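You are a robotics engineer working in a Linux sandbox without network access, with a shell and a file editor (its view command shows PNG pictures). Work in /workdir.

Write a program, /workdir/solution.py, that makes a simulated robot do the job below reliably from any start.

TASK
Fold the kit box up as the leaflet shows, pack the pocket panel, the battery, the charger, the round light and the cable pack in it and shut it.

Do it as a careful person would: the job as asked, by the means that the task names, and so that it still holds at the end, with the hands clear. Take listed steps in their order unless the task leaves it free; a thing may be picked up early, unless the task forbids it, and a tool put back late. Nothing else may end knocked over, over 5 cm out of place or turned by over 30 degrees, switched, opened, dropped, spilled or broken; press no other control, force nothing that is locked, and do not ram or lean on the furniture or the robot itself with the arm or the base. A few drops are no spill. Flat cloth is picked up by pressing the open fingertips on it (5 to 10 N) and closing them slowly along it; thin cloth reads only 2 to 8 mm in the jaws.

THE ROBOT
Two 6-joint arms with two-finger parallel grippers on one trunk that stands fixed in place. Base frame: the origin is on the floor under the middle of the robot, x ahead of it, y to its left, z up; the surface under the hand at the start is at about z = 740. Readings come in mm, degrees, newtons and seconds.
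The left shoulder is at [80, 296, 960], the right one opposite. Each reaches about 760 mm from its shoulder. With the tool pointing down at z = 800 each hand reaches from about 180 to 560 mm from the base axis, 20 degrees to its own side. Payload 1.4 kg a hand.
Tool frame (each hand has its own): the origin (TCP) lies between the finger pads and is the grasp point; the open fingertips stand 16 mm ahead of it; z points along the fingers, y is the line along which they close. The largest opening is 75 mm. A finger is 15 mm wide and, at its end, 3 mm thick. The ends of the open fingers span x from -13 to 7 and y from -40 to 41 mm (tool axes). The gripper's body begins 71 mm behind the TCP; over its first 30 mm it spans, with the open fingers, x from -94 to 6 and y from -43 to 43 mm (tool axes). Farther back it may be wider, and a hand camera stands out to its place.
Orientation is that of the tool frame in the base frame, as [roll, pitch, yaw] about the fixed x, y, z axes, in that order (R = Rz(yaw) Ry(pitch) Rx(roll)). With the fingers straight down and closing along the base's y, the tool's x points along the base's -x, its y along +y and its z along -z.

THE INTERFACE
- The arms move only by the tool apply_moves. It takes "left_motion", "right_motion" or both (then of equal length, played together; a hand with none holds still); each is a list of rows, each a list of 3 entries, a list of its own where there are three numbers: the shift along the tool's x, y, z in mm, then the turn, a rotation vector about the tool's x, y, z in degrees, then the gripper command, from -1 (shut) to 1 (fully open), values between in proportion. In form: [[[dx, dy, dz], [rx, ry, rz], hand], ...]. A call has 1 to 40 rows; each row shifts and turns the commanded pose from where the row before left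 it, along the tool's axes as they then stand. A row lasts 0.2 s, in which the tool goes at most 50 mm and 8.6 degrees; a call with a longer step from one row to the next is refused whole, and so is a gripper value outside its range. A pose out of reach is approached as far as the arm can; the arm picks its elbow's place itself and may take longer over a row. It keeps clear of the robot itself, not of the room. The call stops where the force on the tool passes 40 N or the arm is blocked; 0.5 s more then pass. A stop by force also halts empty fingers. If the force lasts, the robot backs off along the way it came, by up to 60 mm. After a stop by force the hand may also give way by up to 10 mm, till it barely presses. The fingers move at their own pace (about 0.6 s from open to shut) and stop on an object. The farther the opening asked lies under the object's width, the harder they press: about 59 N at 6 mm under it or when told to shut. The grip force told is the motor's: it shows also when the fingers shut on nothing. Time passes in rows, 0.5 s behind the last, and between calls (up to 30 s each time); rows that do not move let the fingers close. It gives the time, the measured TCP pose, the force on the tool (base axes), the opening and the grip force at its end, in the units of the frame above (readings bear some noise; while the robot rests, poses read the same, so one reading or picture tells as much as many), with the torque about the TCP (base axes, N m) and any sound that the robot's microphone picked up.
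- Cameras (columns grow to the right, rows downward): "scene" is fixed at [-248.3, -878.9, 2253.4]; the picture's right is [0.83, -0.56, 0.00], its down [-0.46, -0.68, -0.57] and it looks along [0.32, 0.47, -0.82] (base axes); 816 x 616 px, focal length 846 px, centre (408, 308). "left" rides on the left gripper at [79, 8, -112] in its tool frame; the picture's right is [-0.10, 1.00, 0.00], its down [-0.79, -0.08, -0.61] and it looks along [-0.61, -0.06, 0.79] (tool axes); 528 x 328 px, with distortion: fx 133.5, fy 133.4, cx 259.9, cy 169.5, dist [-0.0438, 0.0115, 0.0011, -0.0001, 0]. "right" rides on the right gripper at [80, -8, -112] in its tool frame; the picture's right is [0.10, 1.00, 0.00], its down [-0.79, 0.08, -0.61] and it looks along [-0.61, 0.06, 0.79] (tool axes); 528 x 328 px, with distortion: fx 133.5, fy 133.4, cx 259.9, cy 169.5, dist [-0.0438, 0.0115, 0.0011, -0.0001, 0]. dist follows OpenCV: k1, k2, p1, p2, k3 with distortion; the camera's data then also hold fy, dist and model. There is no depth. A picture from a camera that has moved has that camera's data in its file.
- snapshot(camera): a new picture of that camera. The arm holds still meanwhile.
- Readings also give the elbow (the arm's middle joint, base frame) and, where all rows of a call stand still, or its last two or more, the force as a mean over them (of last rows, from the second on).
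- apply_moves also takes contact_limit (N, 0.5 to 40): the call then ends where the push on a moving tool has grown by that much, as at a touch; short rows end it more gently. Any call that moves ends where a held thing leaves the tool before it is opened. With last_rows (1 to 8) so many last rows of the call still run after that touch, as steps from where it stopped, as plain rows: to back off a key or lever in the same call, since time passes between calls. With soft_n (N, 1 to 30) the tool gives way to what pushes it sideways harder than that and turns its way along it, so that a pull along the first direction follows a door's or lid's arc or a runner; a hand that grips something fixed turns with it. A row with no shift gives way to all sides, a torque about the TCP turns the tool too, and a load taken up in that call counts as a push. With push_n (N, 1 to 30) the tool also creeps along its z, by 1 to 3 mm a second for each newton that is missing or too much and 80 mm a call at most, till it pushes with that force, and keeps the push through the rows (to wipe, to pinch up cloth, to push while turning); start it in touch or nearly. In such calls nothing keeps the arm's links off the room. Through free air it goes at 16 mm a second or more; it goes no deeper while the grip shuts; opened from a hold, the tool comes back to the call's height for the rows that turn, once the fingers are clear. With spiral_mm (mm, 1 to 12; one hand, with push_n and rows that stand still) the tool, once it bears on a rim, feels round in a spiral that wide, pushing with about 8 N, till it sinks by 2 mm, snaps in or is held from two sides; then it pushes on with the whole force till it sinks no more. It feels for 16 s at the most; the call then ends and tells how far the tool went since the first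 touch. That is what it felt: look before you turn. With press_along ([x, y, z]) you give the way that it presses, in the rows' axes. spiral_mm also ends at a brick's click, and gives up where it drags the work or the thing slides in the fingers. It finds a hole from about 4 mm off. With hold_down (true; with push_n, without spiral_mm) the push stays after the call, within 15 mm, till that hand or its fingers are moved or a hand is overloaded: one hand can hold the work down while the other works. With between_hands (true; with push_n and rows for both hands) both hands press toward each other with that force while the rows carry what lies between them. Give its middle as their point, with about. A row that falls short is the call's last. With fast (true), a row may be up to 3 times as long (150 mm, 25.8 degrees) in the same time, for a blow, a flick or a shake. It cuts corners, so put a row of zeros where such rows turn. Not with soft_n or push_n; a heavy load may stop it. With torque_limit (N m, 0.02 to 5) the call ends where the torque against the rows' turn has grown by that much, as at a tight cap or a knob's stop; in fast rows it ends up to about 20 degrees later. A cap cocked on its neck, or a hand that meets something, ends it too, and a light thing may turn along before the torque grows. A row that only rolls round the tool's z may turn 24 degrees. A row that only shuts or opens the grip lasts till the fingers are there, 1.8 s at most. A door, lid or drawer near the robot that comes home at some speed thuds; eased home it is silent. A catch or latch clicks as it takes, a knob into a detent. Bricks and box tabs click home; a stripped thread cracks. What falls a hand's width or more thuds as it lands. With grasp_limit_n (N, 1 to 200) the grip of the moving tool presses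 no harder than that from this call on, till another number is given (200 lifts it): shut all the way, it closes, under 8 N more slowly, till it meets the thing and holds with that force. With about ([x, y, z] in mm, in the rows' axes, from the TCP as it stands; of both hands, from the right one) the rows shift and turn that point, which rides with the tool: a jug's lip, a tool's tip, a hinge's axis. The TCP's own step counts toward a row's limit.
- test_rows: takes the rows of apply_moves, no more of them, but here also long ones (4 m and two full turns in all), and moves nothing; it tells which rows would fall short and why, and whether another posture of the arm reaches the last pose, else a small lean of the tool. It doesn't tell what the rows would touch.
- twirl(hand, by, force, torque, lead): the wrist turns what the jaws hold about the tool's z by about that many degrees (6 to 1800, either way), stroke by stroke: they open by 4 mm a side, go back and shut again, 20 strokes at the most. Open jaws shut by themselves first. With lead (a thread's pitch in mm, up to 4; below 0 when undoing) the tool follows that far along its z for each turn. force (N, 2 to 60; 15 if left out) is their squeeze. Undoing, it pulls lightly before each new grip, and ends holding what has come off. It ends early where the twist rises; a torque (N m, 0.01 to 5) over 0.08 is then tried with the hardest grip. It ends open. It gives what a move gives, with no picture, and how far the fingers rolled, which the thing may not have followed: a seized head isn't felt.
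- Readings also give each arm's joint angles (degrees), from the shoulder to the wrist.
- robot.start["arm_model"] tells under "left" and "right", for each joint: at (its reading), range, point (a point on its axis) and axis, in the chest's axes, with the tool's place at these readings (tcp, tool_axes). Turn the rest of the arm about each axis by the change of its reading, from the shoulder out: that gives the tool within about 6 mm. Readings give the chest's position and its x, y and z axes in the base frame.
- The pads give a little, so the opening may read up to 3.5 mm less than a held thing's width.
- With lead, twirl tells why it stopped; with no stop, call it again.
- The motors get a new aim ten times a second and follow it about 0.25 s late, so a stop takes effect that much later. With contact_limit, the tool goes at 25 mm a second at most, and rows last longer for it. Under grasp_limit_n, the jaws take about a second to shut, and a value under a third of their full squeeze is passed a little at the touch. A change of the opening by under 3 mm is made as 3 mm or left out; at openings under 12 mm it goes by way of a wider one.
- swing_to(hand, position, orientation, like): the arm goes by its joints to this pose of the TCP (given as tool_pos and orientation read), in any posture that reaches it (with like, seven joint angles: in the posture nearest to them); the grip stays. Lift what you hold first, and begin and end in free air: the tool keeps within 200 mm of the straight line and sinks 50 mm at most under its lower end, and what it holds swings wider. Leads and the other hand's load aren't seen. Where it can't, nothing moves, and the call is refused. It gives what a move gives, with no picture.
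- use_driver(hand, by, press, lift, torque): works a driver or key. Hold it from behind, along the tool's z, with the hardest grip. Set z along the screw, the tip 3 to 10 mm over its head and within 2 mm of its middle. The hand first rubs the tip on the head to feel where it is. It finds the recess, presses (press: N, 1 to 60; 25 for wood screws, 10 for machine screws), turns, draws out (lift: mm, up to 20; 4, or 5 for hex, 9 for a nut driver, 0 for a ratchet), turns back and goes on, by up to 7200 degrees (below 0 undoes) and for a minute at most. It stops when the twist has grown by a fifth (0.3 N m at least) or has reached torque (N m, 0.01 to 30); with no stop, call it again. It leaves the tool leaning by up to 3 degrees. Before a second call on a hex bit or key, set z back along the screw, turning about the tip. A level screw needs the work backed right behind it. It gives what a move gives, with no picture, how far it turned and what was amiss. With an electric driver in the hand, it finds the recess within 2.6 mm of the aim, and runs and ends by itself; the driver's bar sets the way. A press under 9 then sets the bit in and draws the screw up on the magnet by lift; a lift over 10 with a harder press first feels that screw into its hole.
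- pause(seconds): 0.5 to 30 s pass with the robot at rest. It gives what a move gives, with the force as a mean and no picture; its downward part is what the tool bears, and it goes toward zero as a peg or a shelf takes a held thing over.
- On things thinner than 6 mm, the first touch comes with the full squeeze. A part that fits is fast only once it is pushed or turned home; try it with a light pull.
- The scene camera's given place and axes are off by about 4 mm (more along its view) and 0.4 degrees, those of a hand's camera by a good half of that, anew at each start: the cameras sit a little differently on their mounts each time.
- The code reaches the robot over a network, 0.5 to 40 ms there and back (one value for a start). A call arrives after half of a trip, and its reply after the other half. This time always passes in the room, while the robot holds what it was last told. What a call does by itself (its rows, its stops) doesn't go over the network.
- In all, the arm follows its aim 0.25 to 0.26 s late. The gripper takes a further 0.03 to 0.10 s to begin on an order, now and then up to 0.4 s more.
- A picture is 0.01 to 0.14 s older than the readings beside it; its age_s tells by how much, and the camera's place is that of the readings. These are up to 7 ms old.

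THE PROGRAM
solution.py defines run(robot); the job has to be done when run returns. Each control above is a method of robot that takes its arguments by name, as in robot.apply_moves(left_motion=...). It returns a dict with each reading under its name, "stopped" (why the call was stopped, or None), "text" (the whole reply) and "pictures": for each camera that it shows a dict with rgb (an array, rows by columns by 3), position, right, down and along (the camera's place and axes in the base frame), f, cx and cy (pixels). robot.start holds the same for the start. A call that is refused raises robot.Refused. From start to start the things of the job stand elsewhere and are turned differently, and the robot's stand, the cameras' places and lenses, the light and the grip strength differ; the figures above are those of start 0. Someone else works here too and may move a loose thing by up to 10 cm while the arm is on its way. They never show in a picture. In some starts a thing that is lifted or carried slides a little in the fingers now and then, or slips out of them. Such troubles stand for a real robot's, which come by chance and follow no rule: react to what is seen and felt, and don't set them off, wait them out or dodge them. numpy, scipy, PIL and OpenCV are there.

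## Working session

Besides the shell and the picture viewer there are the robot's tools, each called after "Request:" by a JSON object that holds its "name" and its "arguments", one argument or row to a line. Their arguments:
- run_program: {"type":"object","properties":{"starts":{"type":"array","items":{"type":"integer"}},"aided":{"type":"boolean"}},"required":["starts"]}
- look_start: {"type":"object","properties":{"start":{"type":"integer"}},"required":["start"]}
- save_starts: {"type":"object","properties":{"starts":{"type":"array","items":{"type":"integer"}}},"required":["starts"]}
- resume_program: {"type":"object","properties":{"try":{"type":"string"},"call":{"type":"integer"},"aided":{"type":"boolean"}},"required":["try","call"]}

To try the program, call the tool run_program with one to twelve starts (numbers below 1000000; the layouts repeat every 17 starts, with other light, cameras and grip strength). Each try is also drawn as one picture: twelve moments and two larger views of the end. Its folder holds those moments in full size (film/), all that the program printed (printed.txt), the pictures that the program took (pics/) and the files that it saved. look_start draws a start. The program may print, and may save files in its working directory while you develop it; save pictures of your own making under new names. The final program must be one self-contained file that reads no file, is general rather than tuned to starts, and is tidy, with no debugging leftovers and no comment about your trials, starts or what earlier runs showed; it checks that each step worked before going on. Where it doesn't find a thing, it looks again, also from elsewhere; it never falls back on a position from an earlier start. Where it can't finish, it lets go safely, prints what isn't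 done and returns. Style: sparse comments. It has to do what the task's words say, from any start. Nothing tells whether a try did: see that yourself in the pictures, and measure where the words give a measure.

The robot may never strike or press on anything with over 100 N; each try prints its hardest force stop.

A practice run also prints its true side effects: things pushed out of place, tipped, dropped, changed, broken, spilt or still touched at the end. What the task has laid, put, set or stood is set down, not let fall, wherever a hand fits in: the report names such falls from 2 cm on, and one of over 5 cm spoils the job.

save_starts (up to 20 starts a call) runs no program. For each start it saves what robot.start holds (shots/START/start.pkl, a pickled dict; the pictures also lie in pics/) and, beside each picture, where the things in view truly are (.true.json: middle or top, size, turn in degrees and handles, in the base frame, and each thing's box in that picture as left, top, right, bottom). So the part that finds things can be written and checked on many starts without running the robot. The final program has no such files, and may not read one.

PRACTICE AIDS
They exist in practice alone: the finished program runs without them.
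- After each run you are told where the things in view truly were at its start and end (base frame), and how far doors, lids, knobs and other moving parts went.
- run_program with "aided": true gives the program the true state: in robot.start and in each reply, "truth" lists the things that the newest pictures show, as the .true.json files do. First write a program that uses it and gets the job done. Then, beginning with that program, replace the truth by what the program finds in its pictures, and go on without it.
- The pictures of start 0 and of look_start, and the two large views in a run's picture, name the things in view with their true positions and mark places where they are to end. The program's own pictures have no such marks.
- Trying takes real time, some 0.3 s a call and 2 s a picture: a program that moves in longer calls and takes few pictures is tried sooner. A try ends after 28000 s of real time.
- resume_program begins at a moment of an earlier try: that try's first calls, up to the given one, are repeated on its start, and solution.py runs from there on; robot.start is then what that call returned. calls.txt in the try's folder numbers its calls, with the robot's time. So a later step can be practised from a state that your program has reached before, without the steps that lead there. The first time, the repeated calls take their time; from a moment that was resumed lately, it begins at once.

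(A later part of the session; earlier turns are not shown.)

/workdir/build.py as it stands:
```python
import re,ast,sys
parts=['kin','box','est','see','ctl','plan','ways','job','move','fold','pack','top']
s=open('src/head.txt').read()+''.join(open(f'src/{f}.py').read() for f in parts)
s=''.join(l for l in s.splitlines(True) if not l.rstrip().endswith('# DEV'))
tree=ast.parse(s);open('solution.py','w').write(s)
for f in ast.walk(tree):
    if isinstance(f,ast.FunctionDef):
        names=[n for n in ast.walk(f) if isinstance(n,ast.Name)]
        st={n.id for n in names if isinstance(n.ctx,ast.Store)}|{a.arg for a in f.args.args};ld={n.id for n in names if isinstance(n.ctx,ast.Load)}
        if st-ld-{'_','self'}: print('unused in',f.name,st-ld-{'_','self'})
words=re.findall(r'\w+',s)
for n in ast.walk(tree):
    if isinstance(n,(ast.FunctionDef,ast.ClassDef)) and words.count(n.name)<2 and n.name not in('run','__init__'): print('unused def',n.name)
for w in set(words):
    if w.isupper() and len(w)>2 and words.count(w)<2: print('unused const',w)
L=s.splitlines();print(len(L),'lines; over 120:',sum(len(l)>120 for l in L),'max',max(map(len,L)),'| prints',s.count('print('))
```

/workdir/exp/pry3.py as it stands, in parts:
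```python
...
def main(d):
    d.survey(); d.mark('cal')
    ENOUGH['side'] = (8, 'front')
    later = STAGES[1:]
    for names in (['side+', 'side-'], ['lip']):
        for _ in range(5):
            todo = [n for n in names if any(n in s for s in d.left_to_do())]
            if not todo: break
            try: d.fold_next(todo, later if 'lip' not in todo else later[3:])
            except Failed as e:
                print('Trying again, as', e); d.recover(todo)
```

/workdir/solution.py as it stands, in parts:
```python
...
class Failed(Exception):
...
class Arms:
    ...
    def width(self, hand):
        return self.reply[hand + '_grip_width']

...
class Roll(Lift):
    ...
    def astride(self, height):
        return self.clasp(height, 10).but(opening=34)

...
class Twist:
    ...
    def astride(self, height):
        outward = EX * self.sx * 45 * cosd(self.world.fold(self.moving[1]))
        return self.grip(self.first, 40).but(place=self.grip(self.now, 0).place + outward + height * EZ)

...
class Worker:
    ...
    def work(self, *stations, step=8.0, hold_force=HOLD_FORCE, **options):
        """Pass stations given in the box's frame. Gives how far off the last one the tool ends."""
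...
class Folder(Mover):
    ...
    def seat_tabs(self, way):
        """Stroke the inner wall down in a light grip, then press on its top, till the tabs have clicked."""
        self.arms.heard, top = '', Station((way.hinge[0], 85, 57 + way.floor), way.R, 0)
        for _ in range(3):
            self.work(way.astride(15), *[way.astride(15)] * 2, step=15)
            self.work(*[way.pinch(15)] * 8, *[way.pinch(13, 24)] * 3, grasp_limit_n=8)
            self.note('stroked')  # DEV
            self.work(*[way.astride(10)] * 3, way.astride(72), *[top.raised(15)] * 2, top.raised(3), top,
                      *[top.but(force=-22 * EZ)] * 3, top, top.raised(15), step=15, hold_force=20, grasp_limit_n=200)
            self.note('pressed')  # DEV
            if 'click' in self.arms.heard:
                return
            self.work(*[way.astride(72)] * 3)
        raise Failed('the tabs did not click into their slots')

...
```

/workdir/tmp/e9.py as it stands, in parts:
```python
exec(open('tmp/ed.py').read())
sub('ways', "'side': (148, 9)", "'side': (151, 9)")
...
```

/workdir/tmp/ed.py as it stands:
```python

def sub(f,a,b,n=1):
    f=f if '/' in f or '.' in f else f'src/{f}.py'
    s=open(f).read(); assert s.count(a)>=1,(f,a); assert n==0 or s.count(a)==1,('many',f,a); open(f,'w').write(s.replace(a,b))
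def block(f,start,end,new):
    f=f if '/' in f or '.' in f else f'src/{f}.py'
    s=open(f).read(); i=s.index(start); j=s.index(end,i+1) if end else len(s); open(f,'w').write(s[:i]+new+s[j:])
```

```bash
cd /workdir && grep -h "stroked" runs/102_start226/out.txt runs/103_start226/out.txt | cut -c1-150; grep -h stroked runs/{084,102,106}*/out.txt | grep -o " w[0-9]*" | sort | uniq -c; cat src/est.py
```

```text
486s stroked #171 b344,68,-1 wt=65 F [-1.1 -0.2 27.7] w9
501s stroked #175 b344,68,-1 FW=24 iw=106 lfe=96 rfe=94 rs=85 wt=55 F [-3.  -2.3  6.5] w0
516s stroked #179 b344,68,-1 lfe=83 wt=35 F [0.2 0.1 4.9] w0
576s stroked #201 b344,68,-1 lfe=63 F [-0.3 -1.   0.3] w0
590s stroked #205 b344,68,-1 lfe=60 ls=82 F [ 0.6 -0.6  2.8] w0
606s stroked #209 b344,68,-1 lfe=60 F [-1.3  0.3  0.2] w0
662s stroked #231 b344,68,-1 iw=62 F [-1.9 -0.   1.2] w0
677s stroked #235 b344,68,-1  F [-0.4  0.1  0.3] w0
691s stroked #239 b344,68,-1  F [-0.4 -0.   1. ] w0
751s stroked #261 b344,68,-1  F [-1.2  1.1  0.6] w0
766s stroked #265 b344,68,-1  F [-1.6 -0.1 -0.2] w0
781s stroked #269 b344,68,-1  F [-1.2  1.2  0.8] w0
839s stroked #291 b344,68,-1 lfe=60 F [-0.   0.7  1.8] w0
853s stroked #295 b344,68,-1 lfe=60 F [0.3 0.5 2.5] w0
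868s stroked #299 b344,68,-1 lfe=60 F [1.4 0.  3.6] w0
929s stroked #321 b344,69,-1  F [-0.3 -0.1 -0. ] w0
944s stroked #325 b344,69,-1  F [-0.5  0.3  1.5] w0
958s stroked #329 b344,69,-1  F [1.3 0.1 0.9] w0
1018s stroked #351 b344,69,-1  F [0.3 0.6 1.2] w0
1032s stroked #355 b344,69,-1  F [0.1 0.8 1.2] w0
1047s stroked #359 b344,69,-1  F [ 0.2 -0.3  2. ] w0
1110s stroked #381 b344,69,-1 lfe=60 F [-0.9 -0.2  4.1] w0
1125s stroked #385 b344,69,-1 FW=14 lfe=58 F [ 1.6 -0.8  6.3] w0
1140s stroked #389 b345,69,-1 lfe=60 F [-2.1 -0.   5. ] w0
486s stroked #172 b343,68,-1 iw=116 wt=64 F [-1.7  1.  12.5] w9
501s stroked #176 b343,68,-1 FW=17 iw=85 rs=84 wt=43 F [-2.8 -0.2  3.9] w0
515s stroked #180 b343,68,-1 iw=67 F [-1.7  0.8  4.6] w0
     24  w
     23  w0
      5  w10
      1  w17
      1  w18
     20  w9


def small(v):
    return frame(rot(v[3:6]), v[:3])


def camera_mount(hand):
    s = SIDE[hand]
    right, along = unit([-0.0973 * s, 0.9953, 0]), unit([-0.6091, -0.05955 * s, 0.7908])
    return frame(np.array([right, np.cross(along, right), along]).T, (79.5, 7.85 * s, -112))


class Picture:
    def __init__(self, camera, data, q=None):
        self.camera, self.q = camera, q
        self.rgb = cv2.GaussianBlur(data['rgb'].astype('f4'), (0, 0), 0.6)
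        u, _, v = np.linalg.svd(np.array([data['right'], data['down'], data['along']]).T)
        self.given = frame(u @ v, data['position'])
        self.focal = np.array([data['f'], data.get('fy', data['f'])])
        self.centre = np.array([data['cx'], data['cy']]) - 0.5
        self.dist = np.array(data.get('dist', np.zeros(5)), float)
        warm = warmth(self.rgb)
        self.cardness = np.select([warm > 0.17, warm < -0.05, self.rgb[..., 2] > 110], [1, -1, -0.4])

    def project(self, X):
        z = np.maximum(X[..., 2], 1e-3)
        x, y = X[..., 0] / z, X[..., 1] / z
        k1, k2, p1, p2, k3 = self.dist
        r = np.minimum(x * x + y * y, 9)
        d = 1 + r * (k1 + r * (k2 + r * k3))
        bent = [x * d + 2 * p1 * x * y + p2 * (r + 2 * x * x), y * d + p1 * (r + 2 * y * y) + 2 * p2 * x * y]
        return np.stack(bent, -1) * self.focal + self.centre

    def rays(self, pixels):
        X = np.concatenate([(pixels - self.centre) / self.focal, np.ones(pixels.shape[:-1] + (1,))], -1)
        for _ in range(8 if self.dist.any() else 0):
            X[..., :2] += 0.8 * (pixels - self.project(X)) / self.focal
        return X / np.linalg.norm(X, axis=-1, keepdims=True)

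    def shows(self, pixels, border=3):
        return ((pixels > border) & (pixels < np.array(self.rgb.shape[1::-1]) - 1 - border)).all(-1)

    def sample(self, pixels):
        return cv2.remap(self.rgb, pixels.astype('f4'), None, cv2.INTER_LINEAR)


def warmth(rgb):
    return (rgb[..., 0] - rgb[..., 2]) / (rgb[..., 0] + rgb[..., 2] + 10)


class World:
    """A Kalman filter over the errors of both arms and all cameras, the box's pose and its folds."""
    ARM = {'left': slice(0, 28), 'right': slice(28, 56)}
    SCENE, BOX, FOLDS = slice(56, 62), slice(62, 68), slice(68, 82)
    # joint offsets, play, sag, the arm's foot, the camera's mount
    PLAY = np.array([0.15, 0.04, 0.04, 0.08, 0.12, 0.2])
    ARM_SPREAD = np.r_[1.5, 1.5, 1.5, 3, 3, 3, PLAY, 0.08, 0.1, 0.3, 0.5, 6, 6, 6, 1, 1, 1, 3, 2, 3, 0.3, 0.3, 0.3]
    SAG = np.array([0.03, 0.05, 0.35, 0.8])
    MASSES = np.array([1.47, 0.98, 0.47, 1.1])

    def __init__(self):
        self.x, self.table_edge = np.zeros(82), 0.0
        spread = np.r_[self.ARM_SPREAD, self.ARM_SPREAD, 4, 4, 9, 0.35, 0.35, 0.35, np.zeros(20)]
        self.P = np.diag(spread ** 2 + 1e-6)

    def arm_errors(self, hand, q, x=None):
        """What the joints truly stand beyond their readings, and how the arm's foot is displaced."""
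        e = (self.x if x is None else x)[self.ARM[hand]]
        T, points, axes = chain(hand, q)
        gripper = T[..., None, :3, :] @ (-44, 0, -105, 1)
        centres = np.concatenate([(points[..., 1:3, :] + points[..., 2:4, :]) / 2, points[..., 4:5, :], gripper], -2)
        beyond = np.zeros_like(q) + e[:6] + e[6:12]
        for j in range(1, 5):
            lever = self.MASSES[j - 1:] @ (centres[..., j - 1:, :] - points[..., j:j + 1, :])
            torque = 9.81e-3 * (lever[..., 0] * axes[..., j, 1] - lever[..., 1] * axes[..., j, 0])
            beyond[..., j] += (self.SAG[j - 1] + e[11 + j]) * torque
        foot = frame(None, (60, 300 * SIDE[hand], 960))
        return beyond, foot @ small(e[16:22]) @ inv(foot)

    def tool(self, hand, q, x=None):
        beyond, foot = self.arm_errors(hand, q, x)
        return foot @ fk(hand, q + beyond)

    def joints_for(self, hand, T):
        """The readings at which the tool truly is at T."""
        q = ik(hand, T)
        for _ in range(2):
            beyond, foot = self.arm_errors(hand, q)
            q = ik(hand, inv(foot) @ T) - beyond
        return q

    def camera(self, pic, x=None):
        x = self.x if x is None else x
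        if pic.camera == 'scene':
            return pic.given @ small(x[self.SCENE])
        return self.tool(pic.camera, pic.q, x) @ small(x[self.ARM[pic.camera]][22:]) @ camera_mount(pic.camera)

    def box(self, x=None):
        b = (self.x if x is None else x)[self.BOX]
        return frame(rz(b[5]) @ rot((b[3], b[4], 0)), b[:3] + (0, 0, TABLE))

    def put_box(self, pose):
        self.x[self.BOX][[0, 1, 5]] = *pose[:2, 3], atan2d(pose[1, 0], pose[0, 0])

    def fold(self, name):
        return self.x[self.FOLDS][CREASES.index(name)]

    def reset(self, index, value, spread):
        index = np.arange(82)[index]
        self.x[index] = value
        self.P[index, :] = 0
        self.P[:, index] = 0
        self.P[index, index] = np.square(spread) + 1e-6

    def expect(self, name, angle, spread):
        self.reset(self.FOLDS.start + CREASES.index(name), angle, spread)

    def loosen(self, shift, turn, fold=0.0):
        self.P[self.BOX, self.BOX] += np.diag(np.square([shift, shift, 0, 0, 0, turn]))
        free = (self.x[self.FOLDS] > 5) & (self.P.diagonal()[self.FOLDS] > 1e-4)
        self.P[self.FOLDS, self.FOLDS] += np.diag(np.square(fold * free))

    def forget_play(self, hand):
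        start = self.ARM[hand].start
        self.reset(slice(start + 6, start + 12), 0, self.PLAY)

    def regain(self, pictures, unsure):
        """Search for the box's pose and for these groups of folds by its silhouette. True if they come out far off."""
        views = [(pic, inv(self.camera(pic))) for pic in pictures]

        def score(x):
            return sum(coverage(pic, camera @ self.box(x), x[self.FOLDS]) for pic, camera in views)

        def best_of(moves, margin):
            trials = [self.x + move for move in moves]
            scores = list(map(score, trials))
            if max(scores) <= score(self.x) + margin:
                return False
            self.x = trials[np.argmax(scores)]
            return True

        shifts = np.eye(82)[self.BOX][[0, 1, 5]] * [[1], [1], [0.3]]
        shifts, before = np.vstack([shifts, -shifts]), self.x
        for size in (40, 20, 10, 5, 2):
            while best_of(size * shifts, 5):
                pass
        self.loosen(8, 2.5)
        for names in unsure:
            axes = np.eye(82)[self.FOLDS][[CREASES.index(name) for name in names]]
            angles = range(-10, 116, (5, 12, 24)[len(names) - 1])
            turns = np.array(list(product(angles, repeat=len(names)))) - axes @ self.x
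            if best_of(turns[abs(turns).max(1) > 8] @ axes, 0.004 * abs(score(self.x)) + 50):
                while best_of(np.array(list(product((-4, 0, 4), repeat=len(names)))) @ axes, 5):
                    pass
                for name in names:
                    self.expect(name, self.fold(name), 8)
        return abs(self.x - before).max() > 8

    def update(self, pictures, unsure):
        """Take in pictures, starting from what is known or from a new search, whichever explains more edges."""
        afresh = deepcopy(self)
        counts = list(map(self.absorb, pictures))
        if afresh.regain(pictures, unsure):
            other = list(map(afresh.absorb, pictures))
            if abs(afresh.x - self.x).max() > 6: print('REGAIN' if sum(other) > sum(counts) + 10 else 'regain', counts, other, afresh.x[self.BOX][[0, 1, 5]].round(), [(n, round(afresh.fold(n))) for n in CREASES if abs(afresh.fold(n) - self.fold(n)) > 6])  # DEV
            if sum(other) > sum(counts) + 10:
                self.x, self.P = afresh.x, afresh.P
                counts = other  # DEV
        self.counts = counts  # DEV

    def view(self, pic):
        """The box in the camera's frame, and how that pose and the folds change with the state."""
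        M = inv(self.camera(pic)) @ self.box()
        G = np.zeros((20, 82))
        G[6:, self.FOLDS] = np.eye(14)
        for i in np.r_[self.ARM.get(pic.camera, self.SCENE), self.BOX]:
            x = self.x.copy()
            x[i] += 0.01
            D = inv(M) @ inv(self.camera(pic, x)) @ self.box(x)
            G[:6, i] = np.r_[D[:3, 3], np.degrees([D[2, 1], D[0, 2], D[1, 0]])] / 0.01
        return M, G

    def absorb(self, pic):
        """Fit the box's outline to a picture. Gives the number of edge points that agree."""
        M, G = self.view(pic)
        S = G @ self.P @ G.T + 1e-8 * np.eye(20)
        fit = fit_outline(pic, M, self.x[self.FOLDS], S)
        if fit is None:
            return 0
        pose, folds, information, pull, count = fit
        prior = self.x.copy()
        for _ in range(2):
            D = inv(M) @ pose
            miss = np.r_[D[:3, 3], rotvec(D[:3, :3]), folds - self.x[self.FOLDS]] + G @ (self.x - prior)
            gain = self.P @ G.T @ np.linalg.inv(np.eye(20) + information @ G @ self.P @ G.T)
            self.x = prior + gain @ (information @ miss + pull)
            P = self.P - gain @ information @ G @ self.P
            M, G = self.view(pic)
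        self.P = (P + P.T) / 2
        if pic.camera in HANDS:
            self.forget_play(pic.camera)
        return count


def coverage(pic, M, folds):
    """How many more pixels of card than of background lie within the box's silhouette."""
    mask = np.zeros(pic.rgb.shape[:2], 'u1')
    for name, T in panel_poses(folds).items():
        X = apply(M @ T, RIMS[name])
        if (X[:, 2] > 5).any():
            cv2.fillPoly(mask, [pic.project(X[X[:, 2] > 5]).round().astype('i4')], 1)
    return pic.cardness[mask > 0].sum()


def visible_edges(pic, M, folds):
    """Outline points that the camera sees: pixels, outward normals, what lies behind, and their derivatives."""
    local = panel_poses(folds)
    poses = np.array([M @ local[name] for name in NAMES])
    R, t = poses[EDGE_OWNER, :3, :3], poses[EDGE_OWNER, :3, 3]
    X = np.einsum('nij,nj->ni', R, EDGE_POINTS) + t
    out, up = np.einsum('nij,nj->ni', R, EDGE_NORMALS), R[:, :, 2]
    from_above, rim_seen = ((X + up * CARD / 2) * up).sum(1) < 0, (X * out).sum(1) < 0
    X = X + up * np.where(rim_seen, np.where(from_above, 1, CARD - 1), np.where(from_above, CARD, 0))[:, None]
    u = pic.project(X)
    keep = (X[:, 2] > 15) & pic.shows(u)
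    X, u, out, up, from_above, owner = (a[keep] for a in (X, u, out, up, from_above, EDGE_OWNER))
    along = pic.project(X + 0.3 * np.cross(up, out)) - u
    n = along[:, ::-1] * (-1, 1) * np.where(from_above, 1, -1)[:, None]
    n /= np.linalg.norm(n, axis=1, keepdims=True) + 1e-12
    behind, far = cast(poses, pic.rays(np.vstack([u + 1.5 * n, u + 3.5 * n, u - 0.5 * n])))
    behind, far = behind.reshape(3, -1), far.reshape(3, -1)
    seen = far.min(0) > np.linalg.norm(X, axis=1) - 6
    slope = np.stack([((pic.project(X + 0.1 * e) - u) * n).sum(1) * 10 for e in np.eye(3)], 1)
    J = np.zeros((len(X), 20))
    J[:, :3] = slope @ M[:3, :3]
    J[:, 3:6] = np.radians(np.cross(X - M[:3, 3], slope)) @ M[:3, :3]
    for k, name in enumerate(NAMES):
        own = owner == k
        while name != 'base':
            parent, point, axis, _ = PANELS[name]
            T = poses[NAMES.index(name)]
            moments = np.cross(X[own] - apply(T, point), slope[own])
            J[own, 5 + NAMES.index(name)] = np.radians(moments @ T[:3, :3] @ axis)
            name = parent
    return u[seen], n[seen], behind[:2].max(0)[seen], J[seen], owner[seen]


def find_edges(pic, u, n, reach):
    """Along each normal, the offset of the step from card to table, and whether there is one."""
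    s = np.arange(-reach - 3, reach + 3.01, 0.5)
    rgb = pic.sample(u[:, None] + s[None, :, None] * n[:, None])
    colour, warm = rgb[..., 0] - rgb[..., 2], warmth(rgb)
    step = (colour[:, 5:-7] - colour[:, 7:-5]) * ((warm[:, :-12] > 0.1) & (warm[:, 12:] < -0.05))
    best, top = step.argmax(1), step.max(1)
    near = abs(np.arange(step.shape[1]) - best[:, None]) < 4
    weight = np.clip(step - 0.6 * top[:, None], 0, None) * near
    return weight @ s[6:-6] / (weight.sum(1) + 1e-9), top > 6


def fit_outline(pic, M, folds, S):
    """Refine the box's pose M in the camera's frame and its folds, of covariance S. None if too few edges agree."""
    prior, d, reach = np.linalg.inv(S), np.zeros(20), None
    for _ in range(12):
        u, n, behind, J, _ = visible_edges(pic, M @ small(d), folds + d[6:])
        u, n, J = u[behind < 0], n[behind < 0], J[behind < 0]
        if len(u) < 12:
            return None
        if reach is None:
            reach = np.clip(2.5 * np.percentile(np.sqrt(((J @ S) * J).sum(1)), 85), 4, 30)
        e, found = find_edges(pic, u, n, round(reach))
        J, e = J[found], e[found]
        move = np.zeros(20)
        for _ in range(8):
            w = 1 / (1 + ((e - J @ move) / max(0.5, reach / 5)) ** 2) ** 2 / 0.8 ** 2
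            information = J.T @ (J * w[:, None])
            move = np.linalg.solve(information + prior, J.T @ (w * e) - prior @ d)
        d += move
        if reach <= 2.5:
            break
        reach = max(2.5, reach * 0.7)
    count = int((abs(e - J @ move) < 0.8).sum())
    if count < max(12, 0.6 * len(e)):
        return None
    return M @ small(d), folds + d[6:], information, prior @ d, count
```

```bash
cd /workdir && cat src/job.py src/pack.py
```

```text
HOLD_FORCE = 24.0
HOLD_TURNS, HOLD_TILTS = leanings((0, 15, 30, 42))
# Joints of the left arm for looking around; the right arm's are mirrored.
VIEWS = [(-25, 10, 100, 70, 0, 0), (-25, 5, 125, 30, 0, 0), (-20, 15, 115, 45, 15, -50), (5, 10, 110, 60, -20, -70),
         (0, 10, 110, 55, 15, 60), (25, 10, 100, 55, 0, 0)]
FAR_VIEWS = [(yaw, 40, 70, 55, 0, roll) for yaw, roll in ((-20, 0), (5, -40), (30, 0), (5, 40))]
ASIDE = (72, 0, 100, 70, 0, -80)


def mirrored(q):
    return {'left': np.array(q, float), 'right': np.multiply(q, (-1.0, 1, 1, 1, -1, -1))}


def nearer_hand(pose):
    return HANDS[int(pose[1, 3] < 0)]


def item_points(name):
    corners = item_outline(name)
    rim = np.vstack(np.linspace(corners, np.roll(corners, 1, 0), 32 // len(corners), False))
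    return np.vstack([rim * scale + EZ * ITEMS[name][2] * level for scale, level in ((1, 0.1), (1, 1), (0.5, 1))])


class Worker:
    """Keeps track of what is on the table; one hand works on the box while the other holds it down."""

    def __init__(self, robot):
        self.world = World()
        self.arms = Arms(robot, self.world)
        self.leaflet, self.items, self.table_colours = np.zeros((0, 3)), {}, {}
        self.table_top = self.hand = self.hold = None
        self.finished, self.laid, self.tried = set(), set(), Counter()

    def things(self, without=()):
        items = [apply(T, item_points(name)) for name, T in self.items.items() if name not in without]
        return np.vstack([self.leaflet, *items])

    def obstacles(self, without=(), **folds):
        packed = [apply(self.world.box() @ slot(self.world, name), item_points(name))
                  for name in ITEMS if name in self.finished and name not in without]
        return np.vstack([self.things(without), card_points(self.world, without, **folds), *packed])

    def travel(self, goals, load=None):
        """Take the hands through free air to stations or joint angles. load: points that ride with the working hand."""
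        arms = self.arms
        stations = {h: goal for h, goal in goals.items() if isinstance(goal, Station)}
        ends = {**goals, **{h: self.world.joints_for(h, s.pose()) for h, s in stations.items()}}
        openings = {**arms.opening, **{h: s.opening for h, s in stations.items()}}
        if min(slack(q) for q in ends.values()) < -1:
            raise Failed('a place is out of reach')
        widths = {**openings, **({} if load is None else {self.hand: arms.width(self.hand)})}
        starts = {h: arms.commanded(h) for h in HANDS}
        routes, room = find_routes(self.world, starts, ends, widths, self.obstacles(), {self.hand: load})
        if not arms.swing(routes, openings, np.interp(room, (5, 40), (18, 50 if load is None else 30))):
            raise Failed('an arm was held up on its way')

    def move(self, paths, step=12.0, **options):
        if not self.arms.move(paths, step, **options):
            raise Failed('a hand was held up')

    def take_view(self, view):
        """Bring the hands to a view, or to rest where it has no room for them."""
        points, goals = self.obstacles(), mirrored(view)
        for hand in HANDS:
            if len(points) and room_around(body(self.world, hand, goals[hand], 75), points) <= 25:
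                goals[hand] = REST[hand]
        self.travel(goals)

    def look_around(self, views):
        pictures = []
        for view in (*views, ASIDE):
            with suppress(Failed):
                self.take_view(view)
            pictures += map(self.arms.picture, ['scene'] if view == ASIDE else HANDS)
        return pictures[-1:] + pictures[:-1]

    def survey(self):
        for _ in range(3):
            pictures = self.look_around(VIEWS)
            world = calibrate(pictures)
            if not world:
                continue
            self.table_colours = {c: table_colour(world, [p for p in pictures if p.camera == c]) for c in CAMERAS}
            self.table_top, leaflet = find_surroundings(world, pictures, self.table_colours)
            if leaflet is not None:
                self.world = self.arms.world = world
                self.leaflet, world.table_edge = leaflet, MAP[self.table_top][:, 0].min()
                return self.find_items(pictures, ITEMS)
        raise Failed('the flat box or the leaflet is not to be seen')

    def find_items(self, pictures, names):
        for name in names:
            pose = find_item(self.world, pictures, self.table_colours, name, self.table_top)
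            if pose is not None:
                self.items[name] = pose

    def look(self, unsure=(), cameras=HANDS):
        """Bring the box's pose and folds up to date. Gives how far the box lies from where it was thought to."""
        before, pictures = self.world.box(), list(map(self.arms.picture, cameras))
        self.world.update(pictures, unsure)
        self.note('look', self.world.counts, est=True)  # DEV
        shift, turn = gap(before, self.world.box())
        return shift + 3 * turn

    def approach(self, stations):
        """Take the hands to stations given in the box's frame, or else to rest, and see where the box is."""
        self.travel({**REST, **{hand: s.within(self.world.box()) for hand, s in stations.items()}})
        if self.look() > 15:
            raise Failed('the box has moved')

    def swing_costs(self, world, way, poses):
        """For each pose of the box, a cost for the want of room where the card swings."""
        things = cKDTree(self.things())
        rim = np.vstack([rim_points(world, way.moving, **folds) for folds in way.swept()])
        room = np.array([card_room(things, rim, T) for T in poses])
        self.swing_room = room  # DEV
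        return shortfall(room, 16) + 40 * (room < 3)

    def choose(self, name):
        """The best plan for a fold: its cost, hand, way's number and way, and a station that holds the box down."""
        ways = ways_for(self.world, name)
        box, spots = self.world.box(), ways[0].spots
        stations = stack([stack(way.sketch()) for way in ways]).within(box)
        holds = Station(spots[:, None, None] + np.outer((0, 70), EZ), HOLD_TURNS[:, None], 0,
                        np.outer((-HOLD_FORCE, 0), EZ)).within(box)
        standing, best = self.obstacles(ways[0].moving), (np.inf,)
        swept = [self.obstacles(ways[0].held, **folds) for folds in [{}] + ways[0].swept()]
        swept, cramped = np.unique(np.vstack(swept), axis=0), self.swing_costs(self.world, ways[0], [box])
        for hand in HANDS:
            costs, balls = hardship(self.world, hand, stations, standing)
            costs = costs.max(1) + cramped
            costs += [way.cost + 1.5 * self.tried[way.name, hand, i] for i, way in enumerate(ways)]
            if costs.min() > min(best[0], 50):
                continue
            held, hold_balls = hardship(self.world, OTHER[hand], holds, swept)
            held = held.max(-1) + (HOLD_TILTS / 30) ** 4 + shortfall(holds.place[..., 0, 0] - self.world.table_edge, 80)
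            for i in np.argsort(costs)[:10]:
                least = costs[i] + held + ways[i].spot_costs[:, None]
                for spot, turn in zip(*np.unravel_index(np.argsort(least, None)[:1500], least.shape)):
                    if least[spot, turn] > best[0] - 0.2:
                        break
                    room = room_between(hold_balls[spot, turn, :, None], balls[i]).min()
                    total = least[spot, turn] + 2 * shortfall(room, 45)
                    if total < best[0]:
                        best = total, hand, i, ways[i], Station(spots[spot], HOLD_TURNS[turn], 0)
                        ways[i].more = np.array([costs[i], held[spot, turn], HOLD_TILTS[turn], *spots[spot, :2]])  # DEV
        return best

    def prepare(self, plan):
        """Bring one hand to the start of its way and hold the box down with the other."""
        _, self.hand, number, way, hold = plan
        print('PLAN', way.name, self.hand, way.tag, 'cost', round(plan[0], 1), way.more)  # DEV
        self.tried[way.name, self.hand, number] += 1
        holder = OTHER[self.hand]
        self.approach({self.hand: way.sketch()[0], holder: hold.raised(70)})
        hold = hold.within(self.world.box())
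        self.move({holder: [*map(hold.raised, (12, 4, 0, -3)), hold.raised(-3).but(force=-5 * EZ)]}, step=25)
        self.hold = hold.but(place=apply(self.arms.pose(holder), TIP))
        self.note('hold', self.hold.place - hold.place)  # DEV
        if not -5.5 < (self.hold.place - hold.place)[2] < 9:
            raise Failed('the holding hand does not bear on the card')
        return way

    def work(self, *stations, step=8.0, hold_force=HOLD_FORCE, **options):
        """Pass stations given in the box's frame. Gives how far off the last one the tool ends."""
        box = self.world.box()
        paths = {self.hand: [s.within(box) for s in stations]}
        if self.hold:
            paths[OTHER[self.hand]] = [self.hold.but(force=(*-0.8 * s.force[:2], -hold_force))
                                       for s in paths[self.hand]]
        self.move(paths, step, yielding=True, **options)
        self.lm = self.arms.miss(self.hand) @ box[:3, :3]  # DEV
        return self.arms.miss(self.hand) @ box[:3, :3]

    def withdraw(self, height=75):
        """Ease off and lift both hands clear of the walls."""
        paths = {}
        for hand in HANDS:
            aim = self.arms.aim(hand)
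            rise = max(TABLE + height - aim.place[2], 0)
            while rise > 0 and slack(self.world.joints_for(hand, aim.raised(rise).pose())) < 0:
                rise = max(rise - 5, 0)
            paths[hand] = [aim.raised(0), aim.raised(rise / 8), aim.raised(rise)]
        self.hold = None
        self.world.loosen(3, 1, 1)
        self.move(paths, step=25)

    def let_go(self):
        """After a mishap: stop pressing where the hands now stand, loosen their grip and lift them."""
        for _ in range(3):
            paths = {}
            for hand in HANDS:
                T, width = self.arms.pose(hand), self.arms.width(hand)
                grips = width > self.arms.opening[hand] + 1
                paths[hand] = [Station(apply(T, TIP), T[:3, :3], min(width + 20 * grips, 75))] * 3
            try:
                self.move(paths, grasp_limit_n=200)
                return self.withdraw(85)
            except Failed:
                self.arms.wait(0.5)


SQUEEZE = 30.0


class Packer(Folder):
    def check_packed(self, name):
        """An item is packed when it has been laid near its slot, clear of where the lid's wings and flap come down."""
        pose = inv(self.world.box()) @ self.items[name]
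        x, y, _ = apply(pose, item_outline(name)).T
        if abs(x).max() < 90 and y.min() > -88 and y.max() < 75 and gap(pose, slot(self.world, name))[0] < 14:
            self.finished.add(name)
            del self.items[name]

    def floor_at(self, place):
        """The height of what an item at this place rests on: the table, the box's floor or a packed item."""
        place = apply(inv(self.world.box()), place)
        under = [size[2] for name, size in ITEMS.items()
                 if name in self.finished and all(2 * abs(apply(inv(slot(self.world, name)), place)[:2]) < size[:2])]
        return CARD * (abs(place[:2]).max() < 100) + max(under, default=0)

    def sight(self, hand, name, near, reach, floor=None):
        """Where this hand's camera shows an item within reach of a place, or None."""
        floor = self.floor_at(near) if floor is None else floor
        area = self.table_top & (np.linalg.norm((MAP - near)[..., :2], axis=-1) < reach)
        pose = find_item(self.world, [self.arms.picture(hand)], self.table_colours, name, area, floor, near)
        self.note('sight', None if pose is None else np.r_[pose[:3, 3], atan2d(pose[1, 0], pose[0, 0])], self.arms.robot.item(name))  # DEV
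        return pose

    def seek(self, name):
        self.items.pop(name, None)
        for views in (VIEWS, FAR_VIEWS):
            self.find_items(self.look_around(views), [name])
            if name in self.items:
                return
        raise Failed(f'the {name} is not to be seen')

    def choose_grip(self, name, pose):
        """The cost of the best way to pack an item, its hand, and its grip as it takes and as it leaves the item."""
        grips, plans = ways_for(self.world, name), []
        pairs = [[a.cost if (a.lean, a.width) == (b.lean, b.width) else np.inf for b in grips] for a in grips]
        taking = stack([stack([*map(grip.station.raised, (0, 25, 50))]) for grip in grips]).within(pose)
        leaving = stack([stack(grip.sketch()) for grip in grips]).within(self.world.box())
        for hand in HANDS:
            taken = hardship(self.world, hand, taking, self.obstacles([name]), spare=6)[0].max(1)
            left = hardship(self.world, hand, leaving, self.obstacles(ITEMS), spare=6)[0].max(1)
            total = taken[:, None] + left + pairs + 4 * (hand != nearer_hand(pose))
            i, j = np.unravel_index(total.argmin(), total.shape)
            plans.append((total.min(), hand, grips[i], grips[j], left.min()))
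        return min(plans, key=lambda plan: plan[0])

    def confirm(self, name):
        """The item's exact pose as the working hand sees it, or None if it does not lie as it was thought to."""
        pose = self.items.pop(name)
        seen = self.sight(self.hand, name, pose[:3, 3], 140)
        if seen is None:
            return None
        alike = np.arange(0, 360, 1 if ITEMS[name][0] == ITEMS[name][1] else 180)
        seen = self.items[name] = min(seen @ frame(rz(alike)), key=lambda T: gap(T, pose)[1])
        return None if apart(seen, pose, 20, 12) else seen

    def choose_drag(self, name):
        """The cost of the best way to drag an item nearer, the fingertips' station on it, and the shift."""
        pose, points, (turns, tilts) = self.items[name], self.obstacles([name]), leanings((0, 15, 25, 35, 45, 55, 68))
        corner = min(item_outline(name), key=lambda p: apply(pose, p)[0])
        spots = np.outer((0, 0.55), corner) + ITEMS[name][2] * EZ
        touches, tree, plans = Station(apply(pose, spots)[:, None], turns, 0), cKDTree(points), []
        for heading, far in product(range(0, 360, 30), (40, 80, 120)):
            shift = rz(heading) @ EX * far
            trail = apply(pose, item_points(name)) + np.linspace(0.3 * shift, shift, 6)[:, None]
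            if tree.query(trail)[0].min() > 8 and trail[..., 0].min() > self.world.table_edge + 10:
                costs = np.max([hardship(self.world, self.hand, touches.but(place=touches.place + by), points)[0]
                                for by in (30 * EZ, *np.linspace(0, shift, far // 40 + 1), shift + 45 * EZ)], 0)
                costs += tilts / 20 + (tilts / 50) ** 4 + [[0], [2]]
                i, j = np.unravel_index(costs.argmin(), costs.shape)
                if costs.min() < 40:
                    later = self.choose_grip(name, frame(None, 0.85 * shift) @ pose)[0]
                    touch = Station(spots[i], pose[:3, :3].T @ turns[j], 0)
                    plans.append((costs.min() + min(later, 30 + later / 40) + far / 100, touch, shift))
        return min(plans, key=lambda plan: plan[0], default=(np.inf, None, None))

    def draw_nearer(self, name):
        """Drag an item under the shut fingertips to where it can be taken."""
        pose = self.items[name]
        hand = self.hand = nearer_hand(pose)
        _, touch, shift = self.choose_drag(name)
        if not touch:
            del self.items[name]
            raise Failed(f'the {name} is out of reach')
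        print('DRAG', hand, round(_, 1), shift, touch.place, round(np.degrees(np.arccos(-touch.R[2, 2]))))  # DEV
        self.travel({**REST, hand: touch.within(pose).raised(30)})
        seen = self.confirm(name)
        if seen is None and name in self.items:
            return
        pose = self.items.pop(name, pose)
        touch = touch.within(pose)
        self.move({hand: [touch.raised(6), touch, touch.but(force=-4 * EZ)]}, 8)
        self.note('touch', self.arms.miss(hand))  # DEV
        if seen is None and self.arms.miss(hand)[2] < -8:
            raise Failed(f'the {name} is not under the fingers')
        touch = touch.but(place=touch.place + self.arms.miss(hand), force=4 * unit(shift) - 9 * EZ)
        end = touch.but(place=touch.place + shift)
        self.move({hand: [touch, end, end.raised(0), end.raised(45)]}, 8)
        self.items[name] = frame(None, shift) @ pose

    def take(self, name, grip):
        """Pick an item up. Gives the station that it was taken at, or None if it is not where it was thought to be."""
        hand = self.hand
        self.travel({**REST, hand: grip.raised(50).within(self.items[name])})
        if self.confirm(name) is None:
            return None
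        around = grip.within(self.items.pop(name))
        self.laid.discard(name)
        self.move({hand: [around.raised(40), around.raised(20), around, around]}, 10)
        self.note('around', self.arms.miss(hand))  # DEV
        high = self.arms.miss(hand)[2]
        if high > (18 if self.floor_at(around.place) else 7):
            raise Failed(f'a finger came down on the {name}')
        shut = around.raised((high + 3) * (high > 7)).but(opening=0)
        self.move({hand: [shut] * 6 + [shut.raised(8), shut.raised(35)]}, grasp_limit_n=SQUEEZE)
        self.note('lifted', self.arms.miss(hand))  # DEV
        if self.arms.width(hand) < 10:
            raise Failed(f'the {name} is not in the hand')
        return shut

    def set_down(self, down):
        hand = self.hand
        self.move({hand: [down.raised(45), down.raised(24)]}, 14)
        down = down.but(place=down.place - np.clip(self.arms.miss(hand), -5, 5))
        self.move({hand: [down.raised(22), down.raised(4), down, down.but(force=-3 * EZ)]}, 6)
        self.note('laid', self.arms.miss(hand))  # DEV
        down = down.raised(max(self.arms.miss(hand)[2] - 1, 0)).but(opening=self.arms.width(hand) + 8)
        leaving = [down.raised(20), down.raised(70)] + [down.raised(70).but(opening=75)] * 2
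        self.move({hand: [down] * 5 + leaving}, grasp_limit_n=200)

    def stow(self, name, grip):
        hand, grip, place = self.hand, grip.but(opening=0), slot(self.world, name)
        load = apply(inv(grip.pose()), item_points(name))
        self.travel({hand: grip.raised(70).within(self.world.box() @ place)}, load)
        self.world.loosen(1, 0.3, 0.5)
        if self.look([['back']]) > 15:
            return self.stow(name, grip)
        held = self.arms.pose(hand) @ inv(grip.pose())
        seen = self.sight(hand, name, held[:3, 3], 50, held[2, 3] - TABLE)
        if seen is not None:
            along = unit(np.cross(grip.R[:, 1], EZ))
            slid = np.clip(apply(inv(held), seen[:3, 3]) @ along, -30, 30)
            print('slid', round(slid, 1))  # DEV
            grip = grip.but(place=grip.place - along * slid * (abs(slid) > 3))
        down = grip.within(self.world.box() @ place)
        self.move({hand: [down.raised(66)]})
        self.set_down(down)
        self.laid.add(name)
        seen = self.sight(hand, name, down.place, 60)
        if seen is not None:
            self.items[name] = seen

    def pack(self, name, taking, leaving):
        """Take an item to its slot; if that fails while it is still held, put it back."""
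        source = self.take(name, taking)
        try:
            if source:
                self.stow(name, leaving)
        except Failed:
            self.arms.wait(1)
            if self.arms.width(self.hand) > 10 and self.arms.opening[self.hand] == 0:
                self.travel({self.hand: source.raised(45)}, apply(inv(taking.pose()), item_points(name)))
                self.set_down(source)
            raise
```

```bash
cd /workdir && cat > tmp/e10.py <<'E'
exec(open('tmp/ed.py').read())
sub('fold', '''        for _ in range(3):
            self.work(way.astride(15),''', '''        for _ in range(5):
            self.work(way.astride(15),''')
sub('fold', '''            self.note('stroked')  # DEV
''', '''            self.note('stroked')  # DEV
            if self.arms.width(self.hand) < 3:
                raise Failed('the front wall has sprung open')
''')
E
python3 tmp/e10.py && python3 build.py && mkdir -p tmp/src_107 && cp src/* tmp/src_107/ && cp solution.py tmp/solution_107.py && grep -n "DEV\|truth\|open(\|pickle" solution.py
```

```text
unused in up {'angle'}
unused const INTER_LINEAR
unused const BORDER_CONSTANT
unused const MORPH_CLOSE
2163 lines; over 120: 0 max 120 | prints 3
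```

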